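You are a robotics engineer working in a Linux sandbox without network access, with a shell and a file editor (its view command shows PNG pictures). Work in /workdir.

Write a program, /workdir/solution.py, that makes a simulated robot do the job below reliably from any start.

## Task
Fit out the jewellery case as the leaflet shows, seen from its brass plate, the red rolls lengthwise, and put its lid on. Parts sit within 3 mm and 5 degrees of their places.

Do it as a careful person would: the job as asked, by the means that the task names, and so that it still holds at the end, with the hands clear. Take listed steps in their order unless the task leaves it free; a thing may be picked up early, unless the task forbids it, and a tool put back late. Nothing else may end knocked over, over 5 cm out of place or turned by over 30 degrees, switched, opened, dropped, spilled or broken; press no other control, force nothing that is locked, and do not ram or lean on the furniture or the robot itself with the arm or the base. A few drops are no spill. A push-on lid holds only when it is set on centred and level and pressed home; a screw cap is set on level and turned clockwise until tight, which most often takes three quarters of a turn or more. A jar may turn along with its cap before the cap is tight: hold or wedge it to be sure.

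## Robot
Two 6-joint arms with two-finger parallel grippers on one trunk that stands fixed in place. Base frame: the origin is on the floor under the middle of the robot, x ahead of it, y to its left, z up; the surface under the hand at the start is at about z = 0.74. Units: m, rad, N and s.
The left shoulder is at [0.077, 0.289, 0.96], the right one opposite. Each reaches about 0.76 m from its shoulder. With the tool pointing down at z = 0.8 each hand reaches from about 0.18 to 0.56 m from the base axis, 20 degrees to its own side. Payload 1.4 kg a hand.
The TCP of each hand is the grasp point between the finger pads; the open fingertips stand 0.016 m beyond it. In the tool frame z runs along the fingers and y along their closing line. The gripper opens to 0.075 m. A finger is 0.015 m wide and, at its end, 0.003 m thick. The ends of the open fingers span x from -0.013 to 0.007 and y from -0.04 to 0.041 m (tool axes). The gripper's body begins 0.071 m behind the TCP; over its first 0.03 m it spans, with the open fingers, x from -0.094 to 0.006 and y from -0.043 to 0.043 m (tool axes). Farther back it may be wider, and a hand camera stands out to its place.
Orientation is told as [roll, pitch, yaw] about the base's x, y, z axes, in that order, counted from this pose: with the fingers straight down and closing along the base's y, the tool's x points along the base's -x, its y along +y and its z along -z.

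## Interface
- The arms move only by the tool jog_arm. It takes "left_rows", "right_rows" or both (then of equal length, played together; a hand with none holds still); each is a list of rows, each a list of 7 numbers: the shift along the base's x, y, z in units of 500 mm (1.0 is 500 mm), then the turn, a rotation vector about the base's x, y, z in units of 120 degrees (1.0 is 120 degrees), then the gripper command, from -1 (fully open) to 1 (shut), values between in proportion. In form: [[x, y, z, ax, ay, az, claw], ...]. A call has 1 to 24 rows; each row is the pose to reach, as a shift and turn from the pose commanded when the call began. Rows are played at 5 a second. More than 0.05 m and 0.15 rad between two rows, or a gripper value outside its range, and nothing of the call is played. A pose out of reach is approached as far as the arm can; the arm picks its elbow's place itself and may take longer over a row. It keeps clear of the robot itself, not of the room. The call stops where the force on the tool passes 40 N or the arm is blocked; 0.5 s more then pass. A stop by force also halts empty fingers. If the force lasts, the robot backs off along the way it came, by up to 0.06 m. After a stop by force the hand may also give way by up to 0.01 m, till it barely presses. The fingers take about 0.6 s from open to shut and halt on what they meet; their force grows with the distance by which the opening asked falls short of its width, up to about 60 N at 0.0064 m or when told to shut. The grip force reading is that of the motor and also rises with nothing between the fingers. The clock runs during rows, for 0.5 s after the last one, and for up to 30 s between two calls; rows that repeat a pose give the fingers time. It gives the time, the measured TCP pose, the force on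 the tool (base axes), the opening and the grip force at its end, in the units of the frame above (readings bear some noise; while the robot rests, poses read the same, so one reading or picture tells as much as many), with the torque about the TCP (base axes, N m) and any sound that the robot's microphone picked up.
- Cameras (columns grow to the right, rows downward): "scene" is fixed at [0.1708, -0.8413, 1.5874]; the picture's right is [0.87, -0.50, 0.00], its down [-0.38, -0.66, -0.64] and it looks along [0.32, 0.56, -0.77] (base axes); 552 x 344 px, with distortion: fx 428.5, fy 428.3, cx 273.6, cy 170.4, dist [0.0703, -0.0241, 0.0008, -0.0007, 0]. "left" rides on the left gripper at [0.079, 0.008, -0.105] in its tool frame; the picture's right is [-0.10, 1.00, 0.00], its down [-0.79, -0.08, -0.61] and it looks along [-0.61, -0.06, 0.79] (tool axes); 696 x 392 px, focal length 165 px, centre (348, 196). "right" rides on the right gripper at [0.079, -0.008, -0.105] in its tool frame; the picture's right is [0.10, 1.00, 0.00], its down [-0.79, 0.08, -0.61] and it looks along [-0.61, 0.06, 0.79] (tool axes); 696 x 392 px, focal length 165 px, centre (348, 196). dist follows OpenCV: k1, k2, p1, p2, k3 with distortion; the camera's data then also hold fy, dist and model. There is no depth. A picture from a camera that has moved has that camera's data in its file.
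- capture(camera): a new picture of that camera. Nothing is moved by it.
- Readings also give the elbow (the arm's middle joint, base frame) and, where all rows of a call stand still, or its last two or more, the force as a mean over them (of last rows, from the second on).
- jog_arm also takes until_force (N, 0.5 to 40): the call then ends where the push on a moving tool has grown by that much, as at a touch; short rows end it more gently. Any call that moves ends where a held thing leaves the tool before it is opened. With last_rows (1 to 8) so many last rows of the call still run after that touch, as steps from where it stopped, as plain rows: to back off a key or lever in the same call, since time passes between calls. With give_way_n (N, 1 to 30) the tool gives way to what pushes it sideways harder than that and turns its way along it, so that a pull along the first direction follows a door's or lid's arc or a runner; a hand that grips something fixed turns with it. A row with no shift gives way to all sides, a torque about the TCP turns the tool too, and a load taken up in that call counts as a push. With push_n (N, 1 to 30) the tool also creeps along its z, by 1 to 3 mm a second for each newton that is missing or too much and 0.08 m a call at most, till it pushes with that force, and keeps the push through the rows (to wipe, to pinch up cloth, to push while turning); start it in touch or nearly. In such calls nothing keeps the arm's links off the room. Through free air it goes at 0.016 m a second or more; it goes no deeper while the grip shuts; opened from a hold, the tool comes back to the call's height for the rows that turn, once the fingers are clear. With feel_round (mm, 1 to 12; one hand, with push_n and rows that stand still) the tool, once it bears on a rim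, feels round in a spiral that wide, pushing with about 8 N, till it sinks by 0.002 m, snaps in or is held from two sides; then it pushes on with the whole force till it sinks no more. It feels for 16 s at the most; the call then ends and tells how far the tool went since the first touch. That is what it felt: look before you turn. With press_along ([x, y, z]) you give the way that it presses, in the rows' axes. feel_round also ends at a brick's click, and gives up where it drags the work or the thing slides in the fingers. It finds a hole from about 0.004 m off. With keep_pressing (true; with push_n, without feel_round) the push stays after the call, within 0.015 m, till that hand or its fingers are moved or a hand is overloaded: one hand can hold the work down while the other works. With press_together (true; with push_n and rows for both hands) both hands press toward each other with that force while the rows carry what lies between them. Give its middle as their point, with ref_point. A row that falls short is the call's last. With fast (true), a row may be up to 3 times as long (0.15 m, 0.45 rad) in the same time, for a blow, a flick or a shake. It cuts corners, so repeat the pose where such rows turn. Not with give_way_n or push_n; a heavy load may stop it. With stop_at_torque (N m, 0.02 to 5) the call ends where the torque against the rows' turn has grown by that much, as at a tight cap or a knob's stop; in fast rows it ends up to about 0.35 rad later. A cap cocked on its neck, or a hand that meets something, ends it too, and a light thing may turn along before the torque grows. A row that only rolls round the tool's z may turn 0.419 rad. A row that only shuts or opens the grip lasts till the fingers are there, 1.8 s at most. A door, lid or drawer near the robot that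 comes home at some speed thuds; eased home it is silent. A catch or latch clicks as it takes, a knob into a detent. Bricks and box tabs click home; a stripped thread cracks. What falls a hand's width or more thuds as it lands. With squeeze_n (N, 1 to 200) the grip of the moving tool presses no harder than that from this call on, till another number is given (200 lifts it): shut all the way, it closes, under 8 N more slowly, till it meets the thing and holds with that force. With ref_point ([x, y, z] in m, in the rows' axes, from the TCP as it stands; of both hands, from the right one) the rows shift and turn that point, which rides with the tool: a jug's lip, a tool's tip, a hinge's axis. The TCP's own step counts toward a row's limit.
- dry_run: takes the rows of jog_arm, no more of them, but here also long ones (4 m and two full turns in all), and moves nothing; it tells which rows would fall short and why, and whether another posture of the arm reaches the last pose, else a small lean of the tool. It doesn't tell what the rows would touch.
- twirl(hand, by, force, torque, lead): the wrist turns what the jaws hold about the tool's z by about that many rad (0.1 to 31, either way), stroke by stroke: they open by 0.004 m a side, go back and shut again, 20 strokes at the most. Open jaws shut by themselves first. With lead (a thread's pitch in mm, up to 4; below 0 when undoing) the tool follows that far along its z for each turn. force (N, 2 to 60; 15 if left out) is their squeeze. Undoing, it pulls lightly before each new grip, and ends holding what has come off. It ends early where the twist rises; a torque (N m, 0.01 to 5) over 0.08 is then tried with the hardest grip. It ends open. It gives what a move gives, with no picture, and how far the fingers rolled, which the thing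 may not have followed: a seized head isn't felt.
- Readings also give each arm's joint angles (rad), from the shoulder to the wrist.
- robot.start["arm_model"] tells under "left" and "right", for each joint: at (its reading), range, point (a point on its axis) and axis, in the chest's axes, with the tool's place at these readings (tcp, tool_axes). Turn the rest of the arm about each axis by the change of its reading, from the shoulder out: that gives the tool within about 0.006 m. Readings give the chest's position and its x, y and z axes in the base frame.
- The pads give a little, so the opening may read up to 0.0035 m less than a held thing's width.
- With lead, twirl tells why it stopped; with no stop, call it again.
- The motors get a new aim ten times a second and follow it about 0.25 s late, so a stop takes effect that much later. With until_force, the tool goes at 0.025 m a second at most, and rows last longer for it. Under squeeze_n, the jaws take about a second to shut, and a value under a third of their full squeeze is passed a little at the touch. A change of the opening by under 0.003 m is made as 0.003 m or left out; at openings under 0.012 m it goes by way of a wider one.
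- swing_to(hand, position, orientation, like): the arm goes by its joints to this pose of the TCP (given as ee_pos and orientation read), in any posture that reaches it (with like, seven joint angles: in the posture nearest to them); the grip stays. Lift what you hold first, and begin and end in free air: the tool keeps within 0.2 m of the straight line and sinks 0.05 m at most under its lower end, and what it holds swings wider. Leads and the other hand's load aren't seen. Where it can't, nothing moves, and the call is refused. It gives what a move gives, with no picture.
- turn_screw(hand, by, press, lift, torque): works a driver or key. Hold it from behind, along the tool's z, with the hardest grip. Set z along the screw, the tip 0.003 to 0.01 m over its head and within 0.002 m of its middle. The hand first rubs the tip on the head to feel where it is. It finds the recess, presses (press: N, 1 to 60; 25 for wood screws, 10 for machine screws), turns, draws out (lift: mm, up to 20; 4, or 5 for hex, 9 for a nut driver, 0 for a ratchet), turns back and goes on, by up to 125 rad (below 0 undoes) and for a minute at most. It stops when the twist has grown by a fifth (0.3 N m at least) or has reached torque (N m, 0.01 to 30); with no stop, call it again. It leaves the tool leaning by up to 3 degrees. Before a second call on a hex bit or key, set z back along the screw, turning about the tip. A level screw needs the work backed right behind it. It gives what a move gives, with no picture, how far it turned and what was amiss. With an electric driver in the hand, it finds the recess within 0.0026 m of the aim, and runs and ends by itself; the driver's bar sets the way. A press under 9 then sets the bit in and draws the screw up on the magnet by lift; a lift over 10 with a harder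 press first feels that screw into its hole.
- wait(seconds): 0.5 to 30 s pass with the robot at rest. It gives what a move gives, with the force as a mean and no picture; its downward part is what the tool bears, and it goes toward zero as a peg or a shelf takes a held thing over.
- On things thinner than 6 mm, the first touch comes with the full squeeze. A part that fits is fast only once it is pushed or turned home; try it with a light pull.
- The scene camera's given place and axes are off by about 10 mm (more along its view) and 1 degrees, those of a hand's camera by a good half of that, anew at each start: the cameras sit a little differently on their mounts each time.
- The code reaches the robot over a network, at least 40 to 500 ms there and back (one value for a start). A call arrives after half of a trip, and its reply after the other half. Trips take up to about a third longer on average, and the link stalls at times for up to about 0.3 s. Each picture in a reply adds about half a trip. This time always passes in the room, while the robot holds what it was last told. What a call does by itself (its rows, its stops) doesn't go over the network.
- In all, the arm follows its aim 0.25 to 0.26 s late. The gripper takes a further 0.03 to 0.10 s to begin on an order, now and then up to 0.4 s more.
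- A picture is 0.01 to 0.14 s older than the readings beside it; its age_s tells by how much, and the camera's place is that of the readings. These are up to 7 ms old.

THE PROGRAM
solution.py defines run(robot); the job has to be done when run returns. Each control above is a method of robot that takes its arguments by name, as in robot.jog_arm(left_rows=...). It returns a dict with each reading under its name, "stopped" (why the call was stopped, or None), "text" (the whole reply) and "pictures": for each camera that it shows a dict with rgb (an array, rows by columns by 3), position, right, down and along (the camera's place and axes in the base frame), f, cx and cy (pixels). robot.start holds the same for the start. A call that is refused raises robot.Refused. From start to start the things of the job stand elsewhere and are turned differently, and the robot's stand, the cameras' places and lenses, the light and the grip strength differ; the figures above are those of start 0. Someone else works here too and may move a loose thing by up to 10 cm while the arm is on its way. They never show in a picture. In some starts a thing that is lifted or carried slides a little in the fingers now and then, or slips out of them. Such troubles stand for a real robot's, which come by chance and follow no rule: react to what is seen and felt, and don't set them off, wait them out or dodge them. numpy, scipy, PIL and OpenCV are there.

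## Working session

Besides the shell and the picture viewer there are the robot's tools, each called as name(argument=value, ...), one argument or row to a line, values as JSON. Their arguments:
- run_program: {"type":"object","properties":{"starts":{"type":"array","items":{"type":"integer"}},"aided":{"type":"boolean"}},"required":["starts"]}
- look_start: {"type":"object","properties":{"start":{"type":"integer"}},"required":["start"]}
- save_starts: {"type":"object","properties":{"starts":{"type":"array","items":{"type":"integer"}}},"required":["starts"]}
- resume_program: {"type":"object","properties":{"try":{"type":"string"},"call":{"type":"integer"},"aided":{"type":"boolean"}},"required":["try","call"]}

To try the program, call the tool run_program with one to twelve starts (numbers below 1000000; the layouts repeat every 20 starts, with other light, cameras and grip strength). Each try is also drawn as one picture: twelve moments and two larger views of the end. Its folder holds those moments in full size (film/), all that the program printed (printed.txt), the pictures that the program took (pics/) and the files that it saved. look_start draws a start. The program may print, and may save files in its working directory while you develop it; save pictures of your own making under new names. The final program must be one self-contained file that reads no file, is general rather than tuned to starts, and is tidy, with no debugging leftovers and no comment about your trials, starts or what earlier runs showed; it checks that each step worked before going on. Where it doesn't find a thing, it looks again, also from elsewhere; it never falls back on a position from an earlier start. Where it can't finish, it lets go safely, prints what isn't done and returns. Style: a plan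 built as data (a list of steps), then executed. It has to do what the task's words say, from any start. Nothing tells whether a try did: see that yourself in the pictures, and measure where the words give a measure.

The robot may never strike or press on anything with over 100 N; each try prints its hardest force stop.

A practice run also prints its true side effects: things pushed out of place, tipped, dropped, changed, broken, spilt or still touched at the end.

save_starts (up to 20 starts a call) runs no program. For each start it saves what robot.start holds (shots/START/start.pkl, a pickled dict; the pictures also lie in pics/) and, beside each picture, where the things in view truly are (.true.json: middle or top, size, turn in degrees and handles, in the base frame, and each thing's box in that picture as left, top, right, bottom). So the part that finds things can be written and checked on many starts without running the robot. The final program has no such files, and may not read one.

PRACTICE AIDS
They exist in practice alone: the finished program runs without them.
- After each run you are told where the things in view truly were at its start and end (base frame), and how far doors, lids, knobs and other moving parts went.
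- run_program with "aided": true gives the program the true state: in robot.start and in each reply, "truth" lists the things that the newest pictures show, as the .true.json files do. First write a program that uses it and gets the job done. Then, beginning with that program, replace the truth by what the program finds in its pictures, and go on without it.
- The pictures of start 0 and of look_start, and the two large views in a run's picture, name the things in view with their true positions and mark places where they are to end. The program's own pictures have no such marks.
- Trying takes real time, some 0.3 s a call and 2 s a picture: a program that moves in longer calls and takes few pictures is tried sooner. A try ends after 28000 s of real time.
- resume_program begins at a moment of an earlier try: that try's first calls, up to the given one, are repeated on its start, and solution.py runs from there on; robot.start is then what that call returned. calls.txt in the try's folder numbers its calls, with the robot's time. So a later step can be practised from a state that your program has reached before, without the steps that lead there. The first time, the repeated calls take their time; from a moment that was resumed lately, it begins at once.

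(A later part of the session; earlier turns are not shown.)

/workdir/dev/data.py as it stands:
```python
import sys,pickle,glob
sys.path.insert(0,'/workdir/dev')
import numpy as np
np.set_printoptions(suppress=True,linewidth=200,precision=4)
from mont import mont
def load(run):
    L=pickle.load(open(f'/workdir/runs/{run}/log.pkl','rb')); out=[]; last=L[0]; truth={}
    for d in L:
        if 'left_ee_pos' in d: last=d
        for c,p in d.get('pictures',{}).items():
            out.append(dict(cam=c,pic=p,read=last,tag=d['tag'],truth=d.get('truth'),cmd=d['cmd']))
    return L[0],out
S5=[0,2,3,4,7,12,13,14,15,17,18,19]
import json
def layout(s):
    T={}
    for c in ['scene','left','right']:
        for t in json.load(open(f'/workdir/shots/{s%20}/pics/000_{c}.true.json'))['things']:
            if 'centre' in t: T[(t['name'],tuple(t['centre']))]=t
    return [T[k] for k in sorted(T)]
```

```bash
cd /workdir; cat src/e_plan.py src/h_main.py; cat dev/hooks.py dev/fork.py dev/build.sh
```

```text
# ---------------------------------------------------------------- choosing grasps and places

@dataclass(frozen=True)
class Handling:
    """How a kind of part is held; lengths are in mm, angles in degrees."""

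    width: float          # between the fingers
    open_to: float        # on the way to it
    loosen_to: float      # to let go
    squeeze: float        # N
    weight: float         # N
    tip_height: float     # of the fingertips over its underside
    headings: tuple       # of the hand on it
    spots: tuple          # along it, where the hand may hold it to fit it
    other_spots: tuple    # where it may also be held to be brought nearer
    slant: tuple          # along its x and y, so that one corner leads the way into the seat
    aside: tuple          # of its place toward that corner, while that dips in


HANDLING = {
    LONG: Handling(5, 30, 22, 60, 0.1, 11, (0, 180), (-14, -8, -46), (-74, -60, 0, 14, 46), (0, 0), (-1.4, 0)),
    SHORT: Handling(5, 30, 22, 60, 0.1, 11, (0, 180), (22, -24, -32), (-46, 0), (0, 0), (-1.4, 0)),
    LID: Handling(19, 55, 45, 60, 2.3, 29, tuple(range(0, 360, 15)), (0,), (), (2, 2.8), (2.2, 2.2)),
    **dict.fromkeys(PADS, Handling(53, 75, 66, 25, 0.2, 19, (0, 90, 180, 270), (0,), (), (7, 7), (-3, -3))),
    **dict.fromkeys(LYING.values(), Handling(24, 46, 46, 40, 0.1, -1, (0, 180), (-20, 20), (0,), (0, 0), (0, 0))),
}
TRUNK_X = 0.172    # the hands keep ahead of the robot's own body
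LEANS = (-38, -30, -20, -10, 0, 10, 17, 24, 30, 35, 39, 44)
CAMERA_BODY = corners((-22, -22, -24), (22, 22, 2)) * MM


@dataclass(eq=False)
class Thing:
    """A thing on the table; one that stands in another keeps its pose relative to that."""

    shape: Shape
    local: np.ndarray
    holder: "Thing" = None

    @property
    def pose(self):
        return self.local if self.holder is None else self.holder.pose @ self.local

    def put(self, pose, holder=None):
        self.local = nudge(twist_of(pose if holder is None else inverse(holder.pose) @ pose))
        self.holder = holder


@dataclass
class Transfer:
    """One arm takes a part by a grasp (the tool's pose on it) to its seat, or to a spot on the table.

    With a second grasp, the spot is in the air, and the other arm takes the part over there.
    """

    arm: Arm
    cost: float
    grasp: np.ndarray
    approach: np.ndarray
    seat: np.ndarray = None
    spot: np.ndarray = None
    second_grasp: np.ndarray = None


def alike(shape, pose):
    """The poses in which the shape looks the same."""
    return [pose @ upright(0, 0, 0, turn) for turn in np.arange(0, 2 * math.pi - 0.01, shape.period)]


def grasps(shape, fitting):
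    """(cost, grasp, approach) for the ways to hold a part, either to fit it or only to bring it nearer.

    A far part may be approached a little askew; it squares up as the fingers shut.
    """
    how = HANDLING[shape]
    spots, skews = how.spots, [(0, 0)]
    if not fitting and shape is not LID:
        spots = how.spots + how.other_spots
        skews += [(0, roll) for roll in (-5, 5, -10, 10, -15, 15)]
        skews += [(twist, roll) for twist in (-12, 12) for roll in (0, -7, 7) if shape in PADS]
    for heading, (rank, spot), lean, (twist, roll) in itertools.product(how.headings, enumerate(spots), LEANS, skews):
        pinch = rot((0, 0, heading * DEG)) @ (spot, 0, how.tip_height + 7) * MM
        cost = ((lean - 10) / (22 if fitting else 30)) ** 2 + (abs(lean) > 30) + 0.3 * min(rank, 3)
        cost += abs(roll) / 2 + abs(twist) / 6 + (abs(math.cos(heading * DEG)) if shape is LID else 0)
        turns = tool_turn(heading * DEG, lean * DEG), tool_turn((heading + twist) * DEG, lean * DEG, roll * DEG)
        yield cost, *(frame(pinch - turn[:, 2] * (TIP - 7 * MM), turn) for turn in turns)


def leading_corner(shape, seat, grasp):
    """The signs of x and y of the corner that goes in first.

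    A pad's points to the case's middle, the lid's to the camera, and a divider's away from the wrist.
    """
    toward = (apply(inverse(seat), (1 * MM, 0, 0)) if shape in PADS else
              apply(grasp, (0.08, 0.001, -0.1)) if shape is LID else grasp[:3, 2])
    return np.where(toward[:2] < 0, -1.0, 1.0)


def slanted(shape, corner, height, share=1.0):
    """A part's pose over its seat, with a share of its slant and its leading corner at that height."""
    slant = np.array(HANDLING[shape].slant) * corner * share * DEG
    turn = rot((-slant[1], slant[0], 0))
    return frame(UP * (height - turn[2, :2] @ (corner * shape.size[:2] / 2)), turn)


def strain(arm, tool):
    """A cost for working at this pose, from how near the arm is to its limits there and a little above."""
    margin = arm.margin(tool)
    if margin > 0.06:
        margin = min(margin, arm.margin(raised(tool, 0.06)))
    return math.inf if margin <= 0.06 else (0.15 / margin) ** 2


def distances(points, things):
    """How far each point is from the nearest of the things."""
    least = np.full(len(points), math.inf)
    for thing in things:
        local, boxes = apply(inverse(thing.pose), points)[:, None], thing.shape.boxes
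        least = np.minimum(least, np.linalg.norm(local - np.clip(local, boxes[:, 0], boxes[:, 1]), axis=2).min(1))
    return least


def clearance(points, things):
    return distances(points, things).min()


def crowding(arm, tool, opening, things):
    """A cost for how near the open hand comes to the table and the things."""
    clouds = hand_parts(opening) + [apply(arm.mount, CAMERA_BODY)]
    points = [apply(tool, ((cloud[:, None] + cloud) / 2).reshape(-1, 3)) for cloud in clouds]
    room = min(clearance(np.vstack(points), things), np.vstack(points[2:])[:, 2].min() - TABLE_Z,
               np.vstack(points[:2])[:, 2].min() - TABLE_Z + 6 * MM, np.vstack(points)[:, 0].min() - TRUNK_X)
    return 12 * max(1 - room / (14 * MM), 0) ** 2


def seat_options(arms, shape, seat, case, neighbours):
    """Every way to hold a part over its seat, the easiest first."""
    options = []
    for arm, turned, (cost, grasp, _) in itertools.product(arms, alike(shape, seat), grasps(shape, True)):
        tool = case.pose @ turned @ grasp
        cost += strain(arm, tool) / 2
        if cost < math.inf:
            entering = slanted(shape, leading_corner(shape, turned, grasp), 5 * MM, 1.3)
            cost += strain(arm, case.pose @ turned @ entering @ grasp) / 2
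        if cost < math.inf:
            tips = apply(tool, [(0, side * HANDLING[shape].loosen_to * MM / 2, TIP) for side in (-1, 1)])
            cost += 1.5 * (clearance(tips, neighbours) < 6 * MM)
            options.append(Transfer(arm, cost, grasp, grasp, seat=turned))
    return sorted(options, key=lambda option: option.cost)


def with_pick(options, shape, pose, things, keep):
    """The best few of the options, with the cost of taking the part at this pose added."""
    reached = sorted((replace(option, cost=option.cost + strain(option.arm, pose @ option.approach)) for option in options),
                     key=lambda option: option.cost)
    near = [thing for thing in things if np.linalg.norm((thing.pose - pose)[:2, 3]) < 0.32]
    best = []
    for option in reached:
        if option.cost == math.inf or len(best) == keep and option.cost >= best[-1].cost:
            break
        option.cost += crowding(option.arm, pose @ option.approach, HANDLING[shape].open_to * MM, near)
        best = sorted(best + [option], key=lambda option: option.cost)[:keep]
    return best


def free_spots(shape, things, area):
    """(cost, pose) for the places within the area (low and high x, y) where the part can stand free."""
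    low, high = area
    rim = np.array(list(itertools.product(np.linspace(-0.5, 0.5, 9), (-0.5, 0, 0.5), (0.2,)))) * shape.size
    for x, y, yaw in itertools.product(np.arange(low[0] + 0.01, high[0], 0.03), np.arange(low[1], high[1], 0.03),
                                       np.arange(0, shape.period - 0.01, 22.5 * DEG)):
        pose = upright(x, y, TABLE_Z, yaw)
        points = apply(pose, rim)
        if (points[:, :2] > low).all() and (points[:, :2] < high).all():
            room = clearance(points, things)
            if room > 16 * MM:
                yield (20 * MM / room) ** 2 + 8 * max(0.33 - points[:, 0].min(), 0), pose


def shunning(options, failed):
    """The options, dearer where they are like a transfer that has failed."""
    return [replace(option, cost=option.cost + 2 * sum(
        bad.arm is option.arm and abs(bad.grasp - option.grasp).max() < 0.2 for bad in failed)) for option in options]


def plan_transfer(arms, part, seat, case, things, area, failed):
    """The easiest way to bring a part to its seat: straight there, or first to a spot that suits better."""
    shape, others = part.shape, [thing for thing in things if thing is not part]
    pads = [thing for thing in others if thing.holder is case and thing.shape in PADS]
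    options = seat_options(arms, shape, seat, case, pads)
    turn = yaw_of(inverse(case.pose) @ part.pose)
    straight = [replace(option, cost=option.cost + 0.12 * abs(wrap(yaw_of(option.seat) - turn))) for option in options]
    best = min(with_pick(shunning(straight, failed), shape, part.pose, others, 1), default=None)
    limit = best.cost - 3.5 if best else math.inf
    if not options or limit < options[0].cost + 1:
        return best
    takes = [take for arm in arms for take in with_pick(
        shunning([Transfer(arm, *way) for way in grasps(shape, False)], failed), shape, part.pose, others, 8)]
    handy = [option for option in options if option.cost < options[0].cost + 1.2][:24]
    for cost, spot in sorted(free_spots(shape, others, area), key=lambda entry: entry[0]):
        puts = [replace(take, cost=take.cost + cost + strain(take.arm, turned @ take.grasp), spot=turned)
                for take in takes if take.cost + cost + options[0].cost < limit for turned in alike(shape, spot)]
        put = min(puts, key=lambda option: option.cost, default=None)
        if put is None or put.cost + options[0].cost >= limit:
            continue
        put.cost += crowding(put.arm, put.spot @ put.grasp, HANDLING[shape].open_to * MM, others)
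        for onward in with_pick(handy, shape, spot, others, 1):
            if put.cost + onward.cost < limit:
                best, limit = put, put.cost + onward.cost - 0.15
    return best


def plan_handover(arms, part, things, failed):
    """The easiest way to take a lying divider by its edges and offer its faces to the other hand."""
    takes = shunning([Transfer(arm, *way) for arm in arms for way in grasps(part.shape, False)], failed)
    options = []
    for take in with_pick(takes, part.shape, part.pose, [thing for thing in things if thing is not part], 16):
        taker, ahead = next(arm for arm in arms if arm is not take.arm), np.sign(take.grasp[0, 0])
        second = frame((take.grasp[0, 3] + ahead * 46 * MM, 0, TIP + 3 * MM), tool_turn(math.acos(ahead)))
        if abs(second[0, 3]) > part.shape.size[0] / 2 - 20 * MM:
            continue
        for x, yaw, roll in itertools.product((0.32, 0.4), np.arange(0, 360, 20) * DEG, (-0.85, -0.65, 0.65, 0.85)):
            pose = frame((x, 0, TABLE_Z + 0.13), rot((0, 0, yaw)) @ rot((roll, 0, 0)))
            spot = pose @ inverse(FALLEN)
            tools = [(take.arm, spot @ take.grasp), (taker, pose @ second)]
            if all(tool[2, 2] < -0.3 and tool[1, 2] * np.sign(arm.model.base[1]) < -0.4 for arm, tool in tools):
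                cost = sum(strain(arm, tool @ frame((0, 0, -back))) for arm, tool in tools for back in (0, 0.08))
                options.append(replace(take, cost=take.cost + cost, spot=spot, second_grasp=second))
    return min((option for option in options if option.cost < math.inf), key=lambda option: option.cost, default=None)


# ---------------------------------------------------------------- the plan

@dataclass
class Step:
    title: str
    action: object
    arguments: tuple = ()


def fit_part(bench, shape, seat):
    """Bring the handiest loose part of this shape to a seat in the case."""
    loose = [thing for thing in bench.things if thing.shape is shape and thing.holder is not bench.case]
    Fitting(bench, min(loose, key=lambda thing: np.linalg.norm(thing.pose[:3, 3] - bench.right.model.base)), seat).run()


def clear_hands(bench):
    for arm in bench.arms:
        bench.park(arm)


def make_plan():
    """The leaflet's steps; seats are in the case's frame, with the brass plate at -y."""
    seats = [("long divider", LONG, upright(0, 0, FLOOR)),
             ("left short divider", SHORT, upright(-PITCH, 0, FLOOR, 90 * DEG)),
             ("right short divider", SHORT, upright(PITCH, 0, FLOOR, 90 * DEG)),
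             ("green cushion, back middle", GREEN, upright(0, PITCH, FLOOR)),
             ("red pad, back left", RED, upright(-2 * PITCH, PITCH, FLOOR)),
             ("red pad, back right", RED, upright(2 * PITCH, PITCH, FLOOR)),
             ("blue pad, front left", BLUE, upright(-2 * PITCH, -PITCH, FLOOR)),
             ("blue pad, front right", BLUE, upright(2 * PITCH, -PITCH, FLOOR)),
             ("lid", LID, upright(0, 0, LEDGE + 1 * MM))]
    return [Step("find the case and its parts", Bench.survey, ({CASE: 1, LID: 1, RACK: 1, RED: 2, GREEN: 1, BLUE: 2},)),
            Step("find the brass plate", Bench.face_case),
            *(Step("fit the " + title, fit_part, (shape, seat)) for title, shape, seat in seats),
            Step("take the hands clear", clear_hands)]


def run(robot):
    bench, plan = Bench(robot), make_plan()
    for index, step in enumerate(plan):
        try:
            step.action(bench, *step.arguments)
        except Trouble as trouble:
            print(f"Stopped: {trouble}. Not done: " + "; ".join(left.title for left in plan[index:]))
            with contextlib.suppress(Trouble):
                clear_hands(bench)
            return
        print("Done:", step.title)


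# ======== development hooks
import pickle as _pk, sys as _sys, time as _time, traceback as _tb
_L=dict(views=[],fits=[],cur=None,n=0,truth={}); _F=open('dev.txt','w'); _print=print
np.set_printoptions(suppress=True,precision=1,linewidth=200)
def dlog(*a): _print(*a,file=_F,flush=True)
def print(*a):
    dlog('##',*a)
    if not str(a[0]).startswith('Done'): _print(f"[{_L['n']}]",' '.join(map(str,a))[:150])
def _f6(T): t=twist_of(T); return '[%.1f %.1f %.1f | %.1f %.1f %.1f]'%(*(t[:3]*1e3),*(t[3:]/DEG))
def _who(skip=2):
    f=_sys._getframe(skip); n=[]
    while f and len(n)<2:
        if f.f_code.co_name not in ('w','play','follow','move','dip','<genexpr>','travel','go','<lambda>'): n.append(f.f_code.co_name)
        f=f.f_back
    return '<'.join(n)
class _Rob:
    def __init__(s,r): s._r=r
    def __getattr__(s,k):
        v=getattr(s._r,k)
        if k not in ('jog_arm','capture','swing_to','wait'): return v
        def w(**kw):
            rep=v(**kw); _L['n']+=1; _L['rep']=rep
            if rep.get('stopped'): dlog('STOP',rep['stopped'])
            for l in rep.get('text','').split('\n'):
                if 'sound' in l or 'heard' in l or 'reach' in l: dlog('   TEXT',l[:200])
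            return rep
        return w
def _after(cls,name):
    def deco(fn):
        old=getattr(cls,name)
        def w(self,*a,**k):
            r=old(self,*a,**k); fn(self,r,*a,**k); return r
        setattr(cls,name,w)
    return deco
@_after(Fitting,'__init__')
def _(s,r,*a): _L['cur']=s; dlog('=====',s.shape.name,'cpu %.0f'%_time.process_time())
@_after(Fitting,'plan')
def _(s,r): r=s.transfer; dlog('plan',r.arm.side,'cost %.1f'%r.cost,'lean',split_turn(r.approach[:3,:3])[1][:2]/DEG,'head %.0f'%(split_turn(r.approach[:3,:3])[0]/DEG),'part',_f6(s.part.pose),'spot',r.spot is not None and _f6(r.spot))
@_after(Arm,'play')
def _(s,r,cmds):
    c=_L['cur']; x=_f6(frame(s.pose[:3,3],s.pose[:3,:3]@TOOL_DOWN))
    if c and c.arm is s: x='off '+_f6(c.offset())+' h %.1f %.1f'%tuple(c.heights()) if c.grasp is not None else 'tip %s'%(apply(inverse(c.part.pose)@s.pose,(0,0,TIP))*1e3)
    dlog(_L['n'],_who(),s.side[0],x,'F',np.round(s.reply[s.side+'_wrist_force']).astype(int),'w %.1f'%(s.opening*1e3))
@_after(Arm,'look')
def _(s,v):
    v.n=_L['n']; v.side=s.side; v.white=s.white; _L['views'].append(v); c=_L['cur']; x=''; T=_L['rep'].get('truth') or []
    v.truth=T
    for t in T:
        if 'walnut' in t['name']: _L['truth']['case']=upright(*t['centre'][:2],0.74,t['yaw']*DEG)
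    if c and 'case' in _L['truth']:
        key=c.shape.name.replace('lying ','').split()[0]; ts=[t for t in T if key in t['name'].split() and 'centre' in t]
        if ts:
            ref=c.held_pose() if c.grasp is not None else c.part.pose
            t=min(ts,key=lambda t:np.linalg.norm(t['centre']-ref[:3,3])); S=_L['truth']['case']@c.seat
            x='TRUE centre %s yaw %.0f tilt %s'%((apply(inverse(S),t['centre'])-(0,0,c.shape.size[2]/2))*1e3,wrap(t['yaw']*DEG-yaw_of(S),c.shape.period)/DEG,t.get('tilt'))
    dlog(_L['n'],'look',_who(),x)
@_after(View,'fit')
def _(s,r,shape,guess,spread,others=(),about=None):
    c=_L['cur']
    if not hasattr(s,'n'): dlog('mount',r.share,_f6(r.pose@inverse(guess))); return
    if c is None or 'sightings' in _who() and r.share<0.7: return
    _L['fits'].append(dict(n=s.n,name=shape.name,guess=guess,spread=np.array(spread),others=list(others),about=about,pose=r.pose,share=r.share,px=s.edges(shape,r.pose,others)[1].astype(np.float32),who=_who()))
    if 'search' in _who() and r.share<0.6 or 'refit' in _who() or 'sightings' in _who(): return
    dlog('     fit',shape.name,'%.2f/%d'%(r.share,r.count),'d',_f6(inverse(guess)@r.pose),*(('off',_f6(inverse(c.case.pose@c.seat)@r.pose)) if shape is c.shape and gap(r.pose,c.case.pose)<.1 else ()))
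def _res(s,r,*a): dlog('RESULT',s.shape.name[:5],r,_L.pop('c',''),'h %.1f %.1f'%tuple(s.heights()))
_after(Fitting,'drop_in')(_res); _after(Fitting,'tip_in')(_res)
@_after(Fitting,'is_home')
def _(s,r): dlog('RESULT out',r)
@_after(Bench,'settle')
def _(s,r,t,*a): dlog('     settle',t.shape.name,_f6(t.pose),t.holder and t.holder.shape.name)
@_after(Bench,'refit')
def _(s,r,v,shape,guess,*a):
    if 'sightings' not in _who() or r.share>0.7: dlog('     fit*',v.n,shape.name,'%.2f/%d'%(r.share,r.count),'d',_f6(inverse(guess)@r.pose))
@_after(Bench,'face_case')
def _(s,r):
    for a in s.arms: dlog(a.side,a.offsets*1e3,_f6(a.skew))
    for t in s.things: dlog(t.shape.name,_f6(t.pose))
    dlog('brass',[(sd*int(np.sign(p[:3,0]@s.case.pose[:3,0])),round(b,2),round(a)) for v,p in s.case_views for sd in (-1,1) for b,a in [brass_on_wall(v,p,sd)] if a])
_run=run
def run(robot):
    try: _run(_Rob(robot))
    except Exception: dlog(_tb.format_exc()); _print(_tb.format_exc()[-500:])
    dlog('cpu',_time.process_time())
    _pk.dump(dict(fits=_L['fits'],views={v.n:dict(side=v.side,white=v.white,camera=v.camera,tool=v.tool,opening=v.opening,truth=v.truth,joints=v.joints) for v in _L['views']}),open('dev.pkl','wb'))
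@_after(Fitting,'sway')
def _(s,r,*a): s.arm.look()
#!/bin/bash
cd /workdir; if [ "$1" = final ]; then cat src/*.py > solution.py; else cat src/*.py dev/hooks.py $1 > solution.py; fi; python -c "import solution"; wc -l solution.py
```

```bash
cd /workdir; cat src/f_bench.py; cat dev/forks.py dev/seg.py dev/show.py
```

```text
# ---------------------------------------------------------------- where the things are

WORK_AREA = np.array([(0.15, -0.76), (0.82, 0.4)])
ROUGH = np.array([8 * MM, 8 * MM, 12 * MM, 0.05, 0.05, 0.1])         # doubts: before the arms are calibrated,
FOUND = np.array([7 * MM, 7 * MM, 2 * MM, 0.01, 0.01, 0.1])          # about a thing found by its colour,
KNOWN = np.array([3 * MM, 3 * MM, 2 * MM, 0.008, 0.008, 0.025])      # about one that was seen before,
PERCHED = np.array([4 * MM, 4 * MM, 6 * MM, 0.08, 0.08, 0.05])       # and about one that rests on another


def is_good(fit, share=0.75):
    return fit.share >= share and fit.count >= 30


def rolls_lie_along(view, pose):
    """Whether the top of a red pad at this pose changes less along its x than across it."""
    ticks = np.linspace(-17, 17, 18) * MM
    pixels = view.pixels(apply(pose, np.stack([*np.meshgrid(ticks, ticks, indexing="ij"), np.full((18, 18), 32 * MM)], -1)))
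    light = np.ma.masked_array(np.log(sample(view.image, pixels, cv2.INTER_LINEAR).sum(2) + 20), ~view.shows(pixels))
    return bool(light.mean(1).std() < light.mean(0).std())


def is_level(pose):
    return tilt_of(pose) < 0.04 and pose[2, 3] < TABLE_Z + 12 * MM


def is_plausible(view, shape, fit, share=0.75):
    return is_good(fit, share) and (shape is not RED or rolls_lie_along(view, fit.pose))


def guesses(view, shape, area):
    """Upright poses in that part of the table where the shape's colours show."""
    turns = (0, math.pi / 2) if shape is RED else np.arange(0, shape.period - 0.01, math.pi)
    return [pose @ upright(0, 0, 0, turn) for _, pose in view.candidates(shape, *area, 4) for turn in turns]


def search(view, shape, area, spread, others=()):
    """The sightings of the shape, standing upright in that part of the table."""
    fits = (view.fit(shape, pose, spread, others) for pose in guesses(view, shape, area))
    return [fit for fit in fits if is_plausible(view, shape, fit)]


def weight_of(fit):
    return fit.count * fit.share ** 4


def gap(a, b):
    return np.linalg.norm((a - b)[:2, 3])


def likeliest(fits, count):
    """The poses of the places where most of the sightings agree."""
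    poses = []
    while fits and len(poses) < count:
        groups = [[other for other in fits if gap(fit.pose, other.pose) < 0.02] for fit in fits]
        poses.append(max(max(groups, key=lambda group: sum(map(weight_of, group))), key=weight_of).pose)
        fits = [fit for fit in fits if gap(fit.pose, poses[-1]) > 0.045]
    return poses


def brass_on_wall(view, case, side):
    """How much more brass the middle of a long wall shows than its flanks, and how many pixels tell so."""
    grid = np.stack(np.meshgrid(np.linspace(-45, 45, 31), [side * 70.0], np.linspace(6, 16, 5), indexing="ij"), -1)[:, 0] * MM
    pixels = view.pixels(apply(case, grid))
    middle = abs(grid[:, 0, 0]) < 11 * MM
    if side * apply(inverse(case), view.camera[:3, 3])[1] < 0.09 or not view.shows(pixels[middle]).all():
        return 0.0, 0.0
    brass = sample(view.colour("brass"), pixels, cv2.INTER_LINEAR)
    area = cv2.contourArea(cv2.convexHull(pixels[middle].reshape(-1, 2).astype(np.float32)))
    return float(brass[middle].mean() - brass[abs(grid[:, 0, 0]) > 22 * MM].mean()), area


def vantage(arm, target, distance, heading, lean=0.0, roll=0.0):
    """A pose from which the hand's camera sees the target; heading counts from the arm's own direction."""
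    bearing = math.atan2(*(target - arm.model.base)[1::-1])
    for outward in np.arange(0, 1.0, 0.05):
        turn = rot(outward * np.array([math.sin(bearing), -math.cos(bearing), 0])) @ tool_turn(bearing + heading, lean, roll)
        pose = frame(target - turn @ (arm.mount[:3, 3] + distance * unit(np.array([-0.22, 0, 1]))), turn)
        pose = raised(pose, max(TABLE_Z + 0.11 - pose[2, 3], 0))
        if arm.margin(pose) > 0.12:
            return pose
    return None


class Bench:
    """The two arms, and what they know of the things on the table."""

    def __init__(self, robot):
        self.arms = self.left, self.right = [Arm(robot, "left"), Arm(robot, "right")]
        self.parked = set()
        self.things, self.case, self.rack = [], None, None
        self.area = WORK_AREA          # the part of the table that the things show to be there
        self.front = 0.42              # hands and parts turn on the robot's side of this x
        self.case_views = []

    def park(self, arm):
        if arm not in self.parked:
            outward = np.sign(arm.model.base[1])
            arm.travel(frame((0.24, outward * 0.52, TABLE_Z + 0.22), tool_turn(outward * 0.6)), TABLE_Z + 0.16, self.front)
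            self.parked.add(arm)

    def go(self, arm, pose, height=TABLE_Z + 0.11):
        """Take one arm to a pose, with the other one out of its way."""
        for other in self.arms:
            if other is not arm:
                self.park(other)
        self.parked.discard(arm)
        arm.travel(pose, height, self.front)

    def look_from(self, arm, poses):
        for pose in poses:
            if pose is not None and arm.margin(pose) > 0.03:
                self.go(arm, pose)
                yield arm.look()

    def overview(self, arm, shift=0.0):
        spots = (0.26, 0.08) if arm is self.left else (-0.1, -0.3, -0.5)
        return self.look_from(arm, [frame((0.37 + abs(shift), y + shift, TABLE_Z + 0.23), tool_turn(0, 0.15)) for y in spots])

    def calibrate(self):
        """Look at the table from above and at a large thing from several sides; return the views."""
        views = {}
        for arm, landmark in ((self.left, RACK), (self.right, CASE)):
            views[arm] = list(self.overview(arm))
            for pose in likeliest([fit for view in views[arm] for fit in search(view, landmark, WORK_AREA, ROUGH)], 1):
                angles = ((-1.1, 0.1, 0.0), (-0.3, 0.45, -0.25), (0.4, 0.45, 0.25), (1.1, 0.1, 0.0))
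                views[arm] += self.look_from(arm, [vantage(arm, pose[:3, 3], 0.25, *angle) for angle in angles])
            arm.find_mount(views[arm])
        calibrate(self.arms, [(arm, view, shape, fit) for arm in self.arms for view in map(arm.situate, views[arm])
                              for shape in (CASE, LID, RACK)
                              for fit in sorted(search(view, shape, WORK_AREA, ROUGH), key=weight_of)[-1:]
                              if is_good(fit, 0.82)])
        return [arm.situate(view) for arm in self.arms for view in views[arm]]

    def survey(self, wanted):
        """Find so many things of each shape."""
        views, sightings = self.calibrate(), {shape: [] for shape in wanted}
        for shift in (0.05, -0.05, None):
            for view, shape in itertools.product(views, wanted):
                fits = search(view, shape, WORK_AREA, FOUND)
                sightings[shape] += fits
                self.case_views += [(view, fit.pose) for fit in fits if shape is CASE]
            poses = {shape: likeliest(sightings[shape], count) for shape, count in wanted.items()}
            missing = [shape.name for shape, count in wanted.items() if len(poses[shape]) < count]
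            if not missing:
                break
            if shift is None:
                raise Trouble("not found: " + ", ".join(missing))
            views = [view for arm in self.arms for view in self.overview(arm, shift)]
        self.things = [Thing(shape, pose) for shape in wanted for pose in poses[shape]]
        self.case, self.rack = (next(thing for thing in self.things if thing.shape is shape) for shape in (CASE, RACK))
        self.things += [Thing(shape, pose, self.rack) for shape, pose in RACKED]
        places = np.array([thing.pose[:2, 3] for thing in self.things])
        self.area = np.array([places.min(0) - 0.02, (self.case.pose[0, 3] + 0.06, places[:, 1].max() + 0.03)])
        self.front = min(self.case.pose[0, 3] - 0.03, 0.45)

    def face_case(self):
        """Turn the case's frame so that its brass plate is at -y."""
        for angles in ((0.0, 0.6), (-1.0, 0.5), (1.0, 0.5), None):
            proof = 0.0
            for view, pose in self.case_views:
                if gap(pose, self.case.pose) < 0.02:
                    for side in (-1, 1):
                        brass, area = brass_on_wall(view, pose, side)
                        proof -= side * np.sign(pose[:3, 0] @ self.case.pose[:3, 0]) * (brass - 0.2) * area
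            if abs(proof) > 8:
                self.case.put(self.case.pose @ upright(0, 0, 0, 0 if proof > 0 else math.pi))
                return
            if angles is None:
                raise Trouble("the brass plate was not seen")
            for view in self.look_from(self.right, [vantage(self.right, self.case.pose[:3, 3], 0.25, *angles)]):
                if self.locate(view, self.case):
                    self.case_views.append((view, self.case.pose))

    def screens(self, thing):
        """What may hide parts of the thing."""
        return [(other.pose, other.shape.boxes) for other in self.things
                if other is not thing and gap(other.pose, thing.pose) < 0.16 and thing is not self.rack]

    def aspects_of(self, shape):
        if shape is RACK:
            return [rack_shape([(thing.shape, thing.local) for thing in self.things if thing.holder is self.rack])]
        return aspects(shape)

    def has_room(self, thing, shape, pose):
        """Whether the thing could be there without reaching into the table or the other things."""
        core = np.vstack([low + np.outer(np.linspace(0.2, 0.8, 9), high - low) for low, high in shape.boxes])
        others = [other for other in self.things if other is not thing and other.holder is not thing]
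        sunk = apply(pose, shape.boxes.reshape(-1, 3))[:, 2].min() < TABLE_Z - 10 * MM
        return not sunk and (distances(apply(pose, core), others) == 0).mean() < 0.25

    def refit(self, view, shape, pose, others, spread=None):
        """The best fit near a pose; wood with long edges is also tried shifted along them."""
        spread = (KNOWN if is_level(pose) else PERCHED) if spread is None else spread
        fit, aspect = max(((view.fit(aspect, pose, spread, others), aspect) for aspect in self.aspects_of(shape)),
                          key=lambda entry: weight_of(entry[0]))
        shifts = np.arange(-16, 17, 4) * MM if shape.colour == "beech" and fit.share > 0.5 else []
        return max([fit] + [view.fit(aspect, fit.pose @ frame((x, 0, 0)), spread / 2, others) for x in shifts],
                   key=lambda fit: fit.share + fit.count / 5000)

    def settle(self, thing, shape, pose, holder=None):
        """Note a thing's pose, turned as little as its looks allow."""
        thing.shape = shape
        thing.put(max(alike(shape, pose), key=lambda turned: turned[:3, 0] @ thing.pose[:3, 0]), holder)

    def locate(self, view, thing):
        """Bring the pose of a thing up to date; tell if it was seen."""
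        if thing.holder is not None and not self.locate(view, thing.holder):
            return False
        if thing.holder is self.case:
            return True
        shape, others = thing.shape, self.screens(thing)
        fit = self.refit(view, shape, thing.pose, others)
        if thing.holder is None and not is_plausible(view, shape, fit, 0.66 if shape is CASE else 0.8):
            found = search(view, self.aspects_of(shape)[0], thing.pose[:2, 3] + [[-0.13], [0.13]], FOUND, others)
            fits = [self.refit(view, shape, other.pose, others, KNOWN / 2) for other in found
                    if self.has_room(thing, shape, other.pose)]
            fit = max(fits + [fit], key=lambda fit: weight_of(fit) * is_plausible(view, shape, fit, 0.6))
        if not is_plausible(view, shape, fit, 0.6 if shape is CASE else 0.68):
            return False
        self.settle(thing, shape, fit.pose, thing.holder)
        return True

    def sightings(self, views, thing, shape):
        """(weight, view, shape, pose) for the places near the thing where at least two views show that shape."""
        others = [(other.pose, other.shape.boxes) for other in self.things
                  if other is not thing and other.holder is not thing]
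        random, found = np.random.default_rng(0), []
        for view in views:
            level = guesses(view, self.aspects_of(shape)[0], thing.pose[:2, 3] + [[-0.16], [0.16]])
            level += [thing.pose, thing.pose @ upright(0, 0, 0, math.pi)]
            tilted = [raised(pose @ nudge(random.normal(size=6) * (0.012, 0.012, 0, 0.15, 0.12, 0.1)), height * MM)
                      for pose in level + 2 * level[-2:] for height in range(0, 36, 4)]
            fits = [view.fit(aspect, pose, spread, others) for poses, spread in ((level, FOUND), (tilted, 1.5 * PERCHED))
                    for pose in poses for aspect in self.aspects_of(shape)]
            fits = [fit for fit in fits if is_plausible(view, shape, fit, 0.6) and self.has_room(thing, shape, fit.pose)]
            for first in sorted(fits, key=weight_of)[-3:]:
                seen = [(self.refit(other, shape, first.pose, others), other) for other in views]
                seen = [(fit, other) for fit, other in seen if is_plausible(other, shape, fit, 0.72)
                        and self.has_room(thing, shape, fit.pose)]
                if len(seen) > 1:
                    fit, best = max(seen, key=lambda entry: weight_of(entry[0]))
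                    found.append((sum(weight_of(fit) for fit, _ in seen), best, shape, fit.pose))
        return found

    def find_again(self, thing):
        """Look for a thing from several places: it may have been moved, or have fallen over or onto something."""
        target = thing.pose[:3, 3]
        arm = min(self.arms, key=lambda arm: np.linalg.norm(arm.model.base - target))
        shapes = next((pair for pair in LYING.items() if thing.shape in pair), [thing.shape])
        for distance, headings in ((0.26, (-0.9, 0.0, 0.9)), (0.34, (1.6, 0.5, -0.5, -1.6))):
            views = list(self.look_from(arm, [vantage(arm, target, distance, heading, 0.15) for heading in headings]))
            if thing is self.case or thing.holder is self.rack:
                if any(self.locate(view, thing) for view in views):
                    return
            found = [entry for shape in shapes for entry in self.sightings(views, thing, shape)]
            if found:
                _, view, shape, pose = max(found, key=lambda entry: entry[0])
                slotted = shape in DIVIDERS and gap(pose, self.case.pose) < 0.06 and self.locate(view, self.case)
                return self.settle(thing, shape, pose, self.case if slotted else None)
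        raise Trouble(f"the {thing.shape.name} is not to be found")
import sys,re
for a in sys.argv[1:]:
    r,s=a.split('_'); L=open(f'/workdir/runs/{int(r):03d}_start{s}/dev.txt').read().split('\n'); out=''; on=False; last=''
    print('==',a)
    for l in L:
        m=re.search(r'TRUE centre \[(.*)\] yaw (\S+) tilt (\S+)',l)
        if ' off ' in l and 'fit' not in l: last=re.search(r'off \[(.*?)\|',l).group(1)
        if m and 'line_up' in l: on=True; out='est(%s)'%','.join('%.0f'%float(v) for v in last.split())
        if m and on: out+=' (%s|%s,%s)'%(','.join('%.0f'%float(v) for v in m.group(1).split()),m.group(2),m.group(3))
        if l.startswith('RESULT out'): print(out,l[7:]); out='   '
        if l.startswith('plan'): on=False
import sys,re
r,s=sys.argv[1].split('_'); L=open(f'/workdir/runs/{int(r):03d}_start{s}/dev.txt').read().split('\n'); a,b=int(sys.argv[2]),int(sys.argv[3]); n=0; fits=len(sys.argv)>4; sw=''
for l in L:
    m=re.match(r'(\d+) ',l)
    if m: n=int(m.group(1))
    if a<=n<=b:
        if l.startswith('  sway'): sw=l; continue
        if l.startswith('     fit') and not fits: continue
        l=re.sub(r' w [\d.]+$','',l) if 'grip' not in l else l
        print(re.sub(r'<\w+ ([lr]) off',r' \1',l).strip()[:150]+sw); sw=''
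from lib import *
from PIL import Image
SH={s.name:s for s in (CASE,LID,LONG,SHORT,RACK,RED,GREEN,BLUE)}
def rundata(run): return pickle.load(open(f'runs/{run}/dev.pkl','rb'))
def getview(run,D,n):
    k=sorted(D['views']).index(n); fs=sorted(f for f in glob.glob(f'runs/{run}/pics/*.png') if not os.path.basename(f).startswith('000')); d=D['views'][n]
    v=View((np.array(Image.open(fs[k]).convert('RGB'))/d['white']).astype(np.float32),165.4,(347.5,195.5)); v.__dict__.update(d)
    for part in hand_parts(v.opening): v.cover(apply(v.tool,part))
    return v
def rname(a): r,s=a.split('_'); return f'{int(r):03d}_start{s}'
if __name__=='__main__':
    ims=[]; box=(228,0,468,200); S=2.2; cols=3; raw=False
    for a in sys.argv[1:]:
        if a=='wide': box=(108,0,588,260); S=1.5; cols=2
        elif a=='big': S=3.2; cols=2
        elif a=='raw': raw=True
        elif '_' in a: run=rname(a); D=rundata(run)
        else:
            n=int(a); v=getview(run,D,n); F={}
            for f in D['fits']:
                if f['n']==n and f['share']>=F.get(f['name'],f)['share'] and not raw: F[f['name']]=f
            ims.append(draw(v.image*1.25,[f['px'] for f in F.values()],box,S,text=f'{run} {n} '+' '.join(f"{k[:5]} {f['share']:.2f}" for k,f in F.items())))
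    mont(ims,'v/a.png',cols=min(cols,len(ims)))
```

```bash
cd /workdir; python dev/forks.py 15_5 15_7 15_1 15_4 15_14 15_3 15_9 15_11
```

```text
== 15_5
est(6,4,41) (5,5,42|0,2) (-0,1,1|0,0) (1,1,1|0,0) (1,1,1|0,0) out True
est(3,6,44) (1,7,44|-1,2) (-0,1,1|0,0) (0,1,1|0,0) (0,1,1|0,0) out True
est(2,-6,40) (2,-5,41|0,2) (2,-0,13|1,11) (1,-0,12|0,10) (1,-0,12|0,10) out False
est(1,-5,38) (2,-4,39|0,2) (1,1,13|0,12) (1,-0,13|0,11) (1,-0,13|0,11) out False
est(2,-7,40) (5,-6,40|0,3) (3,-0,13|0,4) (7,-1,13|1,4) (7,-1,13|1,4) out False
est(0,-5,36) (7,-4,35|0,3) (6,-0,13|0,4) (9,0,13|1,4) (9,0,13|1,4) out False
est(1,-3,36) (12,-3,36|0,2) (8,-1,13|1,4) (14,-1,14|0,4) (14,-1,14|0,4) out False
est(2,-6,41) (16,-5,41|0,3) (11,-1,14|0,5) (16,-0,14|1,5) (16,-0,14|1,4) out False
est(1,-5,40) (19,-4,40|0,2) (15,-0,14|1,4) (18,-1,14|1,4) (18,-1,14|1,4) out False
est(1,-4,42) (15,-4,42|0,2) (10,0,13|0,4) (12,-1,14|0,4) (12,-1,14|0,4) out False
est(1,-5,40) (11,-4,41|0,2) (10,0,13|0,4) (16,-1,14|0,4) (16,-1,14|0,4) out False
est(2,-5,39) (14,-4,39|0,3) (9,-1,14|0,4) (14,1,14|-1,4) (14,1,14|-1,4) out False
est(-1,-3,34) (13,-2,36|0,1) (10,-1,14|1,4) (13,-0,14|1,4) (13,-0,14|1,4) out False
== 15_7
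est(2,2,37) (0,3,38|0,1) (-3,1,9|0,5) (-0,1,1|0,0) (-0,1,1|0,0) out True
est(-2,5,40) (-3,5,40|0,2) (-2,1,13|1,12) (-2,1,13|1,12) (-2,1,13|1,12) out False
est(-2,5,38) (-11,5,38|0,3) (-7,1,13|1,4) (-11,1,14|1,4) (-11,1,14|1,4) out False
est(-1,5,38) (-16,6,37|0,4) (-8,2,15|-1,14) (-10,1,13|1,4) (-10,1,13|1,4) out False
est(-0,5,38) (-13,5,37|0,3) (-9,0,13|1,4) (-13,0,14|1,4) (-13,0,14|1,4) out False
est(-1,4,37) (-17,4,37|0,3) (-11,1,14|1,4) (-15,1,14|1,4) (-15,1,14|1,4) out False
est(-2,6,38) (-22,4,37|1,4) (-13,0,14|1,4) (-17,1,14|2,4) (-17,1,14|2,4) out False
est(-2,6,38) (-24,4,38|1,4) (-20,0,14|2,4) (-22,1,14|2,4) (-22,1,14|2,4) out False
est(-2,5,38) (-29,4,39|1,5) (-23,-0,14|2,4) (-27,1,15|1,4) (-27,1,15|1,4) out False
est(-2,6,38) (-35,6,40|0,4) (-28,1,15|1,4) (-32,1,15|1,4) (-32,1,15|1,4) out False
est(-2,5,37) (-41,5,39|0,5) (-33,1,15|0,4) (-37,1,15|1,4) (-37,1,15|1,4) out False
est(-0,4,37) (-43,4,39|0,4) (-38,-0,15|2,4) (-41,1,16|1,4) (-41,1,16|1,4) out False
== 15_1
est(1,6,40) (2,4,40|0,2) (4,-0,9|-1,5) (4,-0,9|-1,5) (4,-0,9|-1,5) out False
est(0,5,33) (-0,3,35|0,2) (-1,0,13|0,8) (-1,1,13|1,8) (-1,1,13|1,8) out False
est(2,6,37) (-2,4,35|0,3) (-5,1,9|0,5) (-7,2,9|2,5) (-7,2,9|2,5) out False
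est(1,5,36) (-0,3,34|0,3) (-3,-0,9|0,5) (-7,0,9|0,5) (-7,0,9|0,5) out False
est(2,6,39) (-1,3,38|0,3) (-0,-1,1|0,0) (0,0,1|0,0) (0,0,1|0,0) out True
est(-5,-1,39) (-3,-1,40|0,2) (1,0,13|0,4) (0,-0,1|0,0) (0,-0,1|0,0) out True
est(-3,-2,37) (-2,-1,38|0,2) (1,0,13|0,4) (-0,0,1|0,0) (-0,0,1|0,0) out True
est(2,-2,42) (-1,-1,47|0,10) (-0,0,1|0,0) out True
est(-2,-4,47) (-2,-4,51|1,10) (0,-0,1|0,0) out True
est(-4,3,42) (1,4,43|0,9) (1,1,1|0,0) out True
est(-4,-8,41) (-1,-2,44|0,11) (1,-0,1|0,0) out True
est(4,-9,46) (1,-2,48|0,11) (-1,1,1|0,0) out True
est(3,-4,30) (1,-2,28|0,5) (-1,0,1|0,0) out True
== 15_4
est(-5,2,38) (-4,2,40|1,2) (1,-0,9|0,5) (1,0,9|0,5) (1,0,9|0,5) out False
est(-3,1,38) (-4,1,39|1,2) (2,-0,9|0,5) (-0,-1,1|0,0) (-0,-1,1|0,0) out True
est(2,-7,38) (1,-6,38|1,2) (-0,-1,1|0,1) (-0,-1,1|0,0) (-0,-1,1|0,0) out True
est(-0,-6,40) (0,-5,41|1,2) (2,0,1|1,0) (2,0,1|1,0) (2,0,1|0,0) out True
est(3,1,42) (2,0,46|0,9) (-0,0,1|0,0) out True
est(3,2,42) (2,-1,46|1,8) (1,1,1|1,0) out True
est(10,1,45) (5,-4,48|0,11) (1,0,1|0,0) out True
est(5,4,44) (0,4,47|0,9) (-2,0,1|0,0) out True
est(5,7,41) (-2,4,44|-1,11) (-2,-1,1|0,0) out True
est(6,2,20) (5,1,18|0,4) (-1,-0,1|0,0) out True
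== 15_14
est(0,6,36) (5,5,44|0,3) (7,2,9|-1,6) (3,-1,9|0,5) (3,-1,9|0,5) out False
est(-1,8,37) (-1,8,36|0,3) (0,0,1|0,0) (0,0,1|0,0) (0,0,1|0,0) out True
est(7,1,36) (7,1,35|0,4) (0,1,1|0,0) (0,1,1|0,0) (0,1,1|0,0) out True
est(7,3,38) (5,2,42|0,6) (-2,0,13|0,4) (-0,0,1|0,0) (-0,0,1|0,0) out True
est(-2,-4,42) (-2,-4,44|0,8) (-0,0,1|-1,0) out True
est(-4,-4,42) (-1,-5,46|-1,7) (1,-1,1|0,0) out True
est(6,-4,44) (2,-4,46|0,8) (-0,-1,1|0,0) out True
est(2,10,44) (1,4,46|0,13) (-1,-1,1|0,0) out True
est(9,6,44) (3,3,45|1,12) (0,1,1|0,0) out True
est(0,-4,30) (0,-3,28|0,6) (0,-1,1|0,0) out True
== 15_3
est(-0,6,35) (-1,6,37|0,2) (-0,1,1|0,0) (-0,1,1|0,0) (-0,1,1|0,0) out True
est(-2,-1,33) (-1,-1,34|0,1) (-1,-1,13|0,12) (0,0,1|0,0) (0,0,1|0,0) out True
est(-3,-3,37) (-3,-3,38|0,2) (2,-0,13|1,4) (-0,-0,1|0,0) (-0,-0,1|0,0) out True
est(8,6,44) (6,1,45|2,12) (-0,0,1|0,0) out True
est(8,-6,47) (4,-5,49|1,14) (0,-0,1|0,0) out True
est(-0,-9,44) (2,-5,45|0,11) (0,-1,1|1,0) out True
est(6,-1,43) (3,-2,46|1,10) (-2,-0,1|0,0) out True
est(3,-1,45) (5,0,48|0,8) (2,1,1|0,0) out True
est(5,-2,27) (3,-3,25|0,3) (0,-1,1|0,0) out True
== 15_9
est(0,5,35) (1,5,35|-1,2) (1,1,9|0,5) (0,1,1|0,0) (0,1,1|0,0) out True
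est(-4,-2,37) (-5,-2,36|0,5) (-2,-0,1|0,0) (-2,-0,1|0,1) (-2,-0,1|0,0) out True
est(-5,-1,37) (-5,-2,34|0,8) (-1,0,1|0,0) (-1,-1,1|0,0) (-1,-1,1|0,0) out True
est(5,-7,43) (2,-1,44|1,11) (1,-0,1|1,0) out True
est(-6,8,42) (-0,6,45|1,11) (1,0,1|0,0) out True
est(-1,-10,45) (-2,-7,49|-2,13) (0,-0,1|0,0) out True
est(-7,1,41) (-3,1,44|1,10) (1,2,1|-1,0) out True
est(-2,-4,42) (-0,-4,47|0,9) (1,-0,1|-1,0) out True
est(4,-3,26) (5,-5,24|-1,4) (-0,-1,1|0,0) out True
== 15_11
est(4,-0,36) (4,0,36|0,1) (0,1,1|0,0) (1,-0,1|0,0) (1,-0,1|0,0) out True
est(2,4,37) (2,4,38|0,2) (-1,0,1|0,0) (-1,0,1|0,0) (-1,0,1|0,0) out True
est(2,-4,38) (4,-2,39|1,1) (3,-0,13|0,4) (1,0,1|0,1) (1,0,1|0,0) out True
est(2,3,42) (1,2,43|1,7) (-1,-0,1|0,0) out True
est(2,3,42) (2,1,45|1,9) (0,0,1|0,0) out True
est(8,3,42) (3,1,44|0,11) (-0,-0,1|0,0) out True
est(2,-3,42) (3,-3,44|0,9) (0,-0,1|0,0) out True
est(9,-2,49) (7,-1,52|-1,12) (1,1,1|0,0) out True
est(3,2,26) (1,3,25|0,4) (1,-0,1|0,0) out True
```

```bash
cd /workdir; grep -n "look is_home" runs/015_start5/dev.txt runs/015_start7/dev.txt runs/015_start1/dev.txt | cut -c1-140; cat dev/lib.py | head -50
```

```text
runs/015_start5/dev.txt:114:81 look is_home<attempt TRUE centre [1.  1.  0.7] yaw 0 tilt 0
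runs/015_start5/dev.txt:163:115 look is_home<attempt TRUE centre [0.  0.6 0.7] yaw 0 tilt 0
runs/015_start5/dev.txt:227:161 look is_home<attempt TRUE centre [ 1.  -0.3 11.7] yaw 0 tilt 10
runs/015_start5/dev.txt:267:188 look is_home<attempt TRUE centre [ 1.  -0.3 12.7] yaw 0 tilt 11
runs/015_start5/dev.txt:311:219 look is_home<attempt TRUE centre [ 6.6 -1.1 12.7] yaw 1 tilt 4
runs/015_start5/dev.txt:351:246 look is_home<attempt TRUE centre [ 8.6  0.  12.7] yaw 1 tilt 4
runs/015_start5/dev.txt:394:276 look is_home<attempt TRUE centre [13.6 -0.7 13.7] yaw 0 tilt 4
runs/015_start5/dev.txt:438:307 look is_home<attempt TRUE centre [16.1 -0.3 13.7] yaw 1 tilt 4
runs/015_start5/dev.txt:479:335 look is_home<attempt TRUE centre [18.2 -1.2 13.7] yaw 1 tilt 4
runs/015_start5/dev.txt:526:365 look is_home<attempt TRUE centre [11.6 -0.8 13.7] yaw 0 tilt 4
runs/015_start5/dev.txt:567:393 look is_home<attempt TRUE centre [15.6 -0.6 13.7] yaw 0 tilt 4
runs/015_start5/dev.txt:608:421 look is_home<attempt TRUE centre [14.1  0.6 13.7] yaw -1 tilt 4
runs/015_start5/dev.txt:651:451 look is_home<attempt TRUE centre [13.1 -0.5 13.7] yaw 1 tilt 4
runs/015_start7/dev.txt:111:78 look is_home<attempt TRUE centre [-0.2  1.   0.7] yaw 0 tilt 0
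runs/015_start7/dev.txt:177:126 look is_home<attempt TRUE centre [-1.7  1.2 12.7] yaw 1 tilt 12
runs/015_start7/dev.txt:217:153 look is_home<attempt TRUE centre [-10.9   0.8  13.7] yaw 1 tilt 4
runs/015_start7/dev.txt:258:181 look is_home<attempt TRUE centre [-10.    1.1  12.7] yaw 1 tilt 4
runs/015_start7/dev.txt:300:210 look is_home<attempt TRUE centre [-12.8   0.3  13.7] yaw 1 tilt 4
runs/015_start7/dev.txt:341:238 look is_home<attempt TRUE centre [-15.    0.8  13.7] yaw 1 tilt 4
runs/015_start7/dev.txt:383:267 look is_home<attempt TRUE centre [-17.2   1.2  13.7] yaw 2 tilt 4
runs/015_start7/dev.txt:424:295 look is_home<attempt TRUE centre [-22.3   0.9  13.7] yaw 2 tilt 4
runs/015_start7/dev.txt:468:322 look is_home<attempt TRUE centre [-27.4   0.6  14.7] yaw 1 tilt 4
runs/015_start7/dev.txt:513:350 look is_home<attempt TRUE centre [-32.    1.   14.7] yaw 1 tilt 4
runs/015_start7/dev.txt:561:381 look is_home<attempt TRUE centre [-37.1   0.8  14.7] yaw 1 tilt 4
runs/015_start7/dev.txt:606:409 look is_home<attempt TRUE centre [-41.2   0.8  15.7] yaw 1 tilt 4
runs/015_start1/dev.txt:108:73 look is_home<attempt TRUE centre [ 4.1 -0.1  8.7] yaw -1 tilt 5
runs/015_start1/dev.txt:149:101 look is_home<attempt TRUE centre [-0.7  1.2 12.7] yaw 1 tilt 8
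runs/015_start1/dev.txt:190:129 look is_home<attempt TRUE centre [-6.8  1.8  8.7] yaw 2 tilt 5
runs/015_start1/dev.txt:233:159 look is_home<attempt TRUE centre [-7.3  0.   8.7] yaw 0 tilt 5
runs/015_start1/dev.txt:274:187 look is_home<attempt TRUE centre [0.  0.  0.7] yaw 0 tilt 0
runs/015_start1/dev.txt:317:214 look is_home<attempt TRUE centre [ 0.  -0.5  0.7] yaw 0 tilt 0
runs/015_start1/dev.txt:460:313 look is_home<attempt TRUE centre [-0.   0.5  0.7] yaw 0 tilt 0
runs/015_start1/dev.txt:505:338 look is_home<attempt TRUE centre [-0.4  0.3  0.7] yaw 0 tilt 0
runs/015_start1/dev.txt:550:363 look is_home<attempt TRUE centre [ 0.1 -0.2  0.7] yaw 0 tilt 0
runs/015_start1/dev.txt:596:391 look is_home<attempt TRUE centre [1.  0.6 0.7] yaw 0 tilt 0
runs/015_start1/dev.txt:671:432 look is_home<attempt TRUE centre [ 0.7 -0.4  0.7] yaw 0 tilt 0
runs/015_start1/dev.txt:719:458 look is_home<attempt TRUE centre [-0.8  1.4  0.7] yaw 0 tilt 0
runs/015_start1/dev.txt:770:490 look is_home<attempt TRUE centre [-1.   0.3  0.6] yaw 0 tilt 0
import sys,glob,pickle,time,os
sys.path.insert(0,'/workdir/dev'); os.chdir('/workdir')
from data import *
from base import rpy
for _f in sorted(glob.glob('/workdir/src/*.py')): exec(compile(open(_f).read(),_f,'exec'))
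def campose(p): return frame(p['position'],rot(rotvec(np.array([p['right'],p['down'],p['along']]).T)))
def draw(img,pts,box=None,S=5,W=520,H=380,cols=((0,255,0),(255,255,0),(0,255,255),(255,0,255))*5,text=None):
    if box is None:
        a=np.vstack(pts) if sum(map(len,pts)) else np.array([[0,0],[696,392]]); lo=np.clip(a.min(0)-12,0,(680,380)).astype(int); hi=np.clip(a.max(0)+12,10,(696,392)).astype(int); box=(*lo,*hi)
        S=min(W/(hi[0]-lo[0]),H/(hi[1]-lo[1]))
    im=cv2.resize(np.clip(img,0,255).astype(np.uint8)[box[1]:box[3],box[0]:box[2]],None,fx=S,fy=S,interpolation=cv2.INTER_CUBIC)
    for P,c in zip(pts,cols):
        for u in P: cv2.circle(im,tuple(np.round(((u-box[:2]+0.5)*S-0.5)*16).astype(int).tolist()),14,c,-1,cv2.LINE_AA,4)
    if text: cv2.putText(im,text,(3,14),0,0.5,(255,255,255),1,cv2.LINE_AA)
    return im
def oldviews(s,tags):
    M,_,MT=pickle.load(open('dev/mounts.pkl','rb')); st,P=load(f'005_start{s}'); G={}
    for p in P:
        h=p['cam']
        if h=='scene': continue
        if h not in G:
            a=p['pic']['rgb'][:200].reshape(-1,3).astype(float); l=a.mean(1); k=(l>np.percentile(l,70))&(a.max(1)<250); G[h]=np.median(a[k]/l[k,None],0)
        if p['tag'] not in tags: continue
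        tool=campose(p['pic'])@inverse(M[h]); v=View((p['pic']['rgb']/G[h]).astype(np.float32),165.4,(347.5,195.5)); v.camera=tool@MT[s,h]; w=0.075
        for sg in (-1,1):
            for part in ([(7,0,16),(7,2.5,16),(-6,0,16),(7,7.5,-13),(7,0,-13),(-27,0,-13)],[(7,7.5,-13),(7,0,-13),(-27,0,-13),(7,26,-56),(7,0,-56),(-70,0,-56)]):
                Q=np.array(part)*MM; Q[:,1]=sg*(Q[:,1]+w/2); v.cover(apply(tool,Q))
        v.cover(apply(tool,corners((-0.09,-0.066,-0.09),(0.009,0.066,-0.055))))
        v.h=h; v.tag=p['tag']; v.truth=p['truth']; v.tool=tool; v.s=s; v.st=st; v.mount=MT[s,h]
        yield v
NAMES={'blue stud pad':BLUE,'divider rack':RACK,'glazed case lid':LID,'green brooch cushion':GREEN,'red ring pad':RED,'walnut jewellery case':CASE,'long divider':LONG,'short divider':SHORT}
def tpose(t): return upright(*t['centre'][:2],t['foot_top_z'][0],t['yaw']*DEG)
```

```bash
cd /workdir; python dev/show.py wide 15_5 161 276 15_7 153 15_1 101
```

```text
(no output)
```

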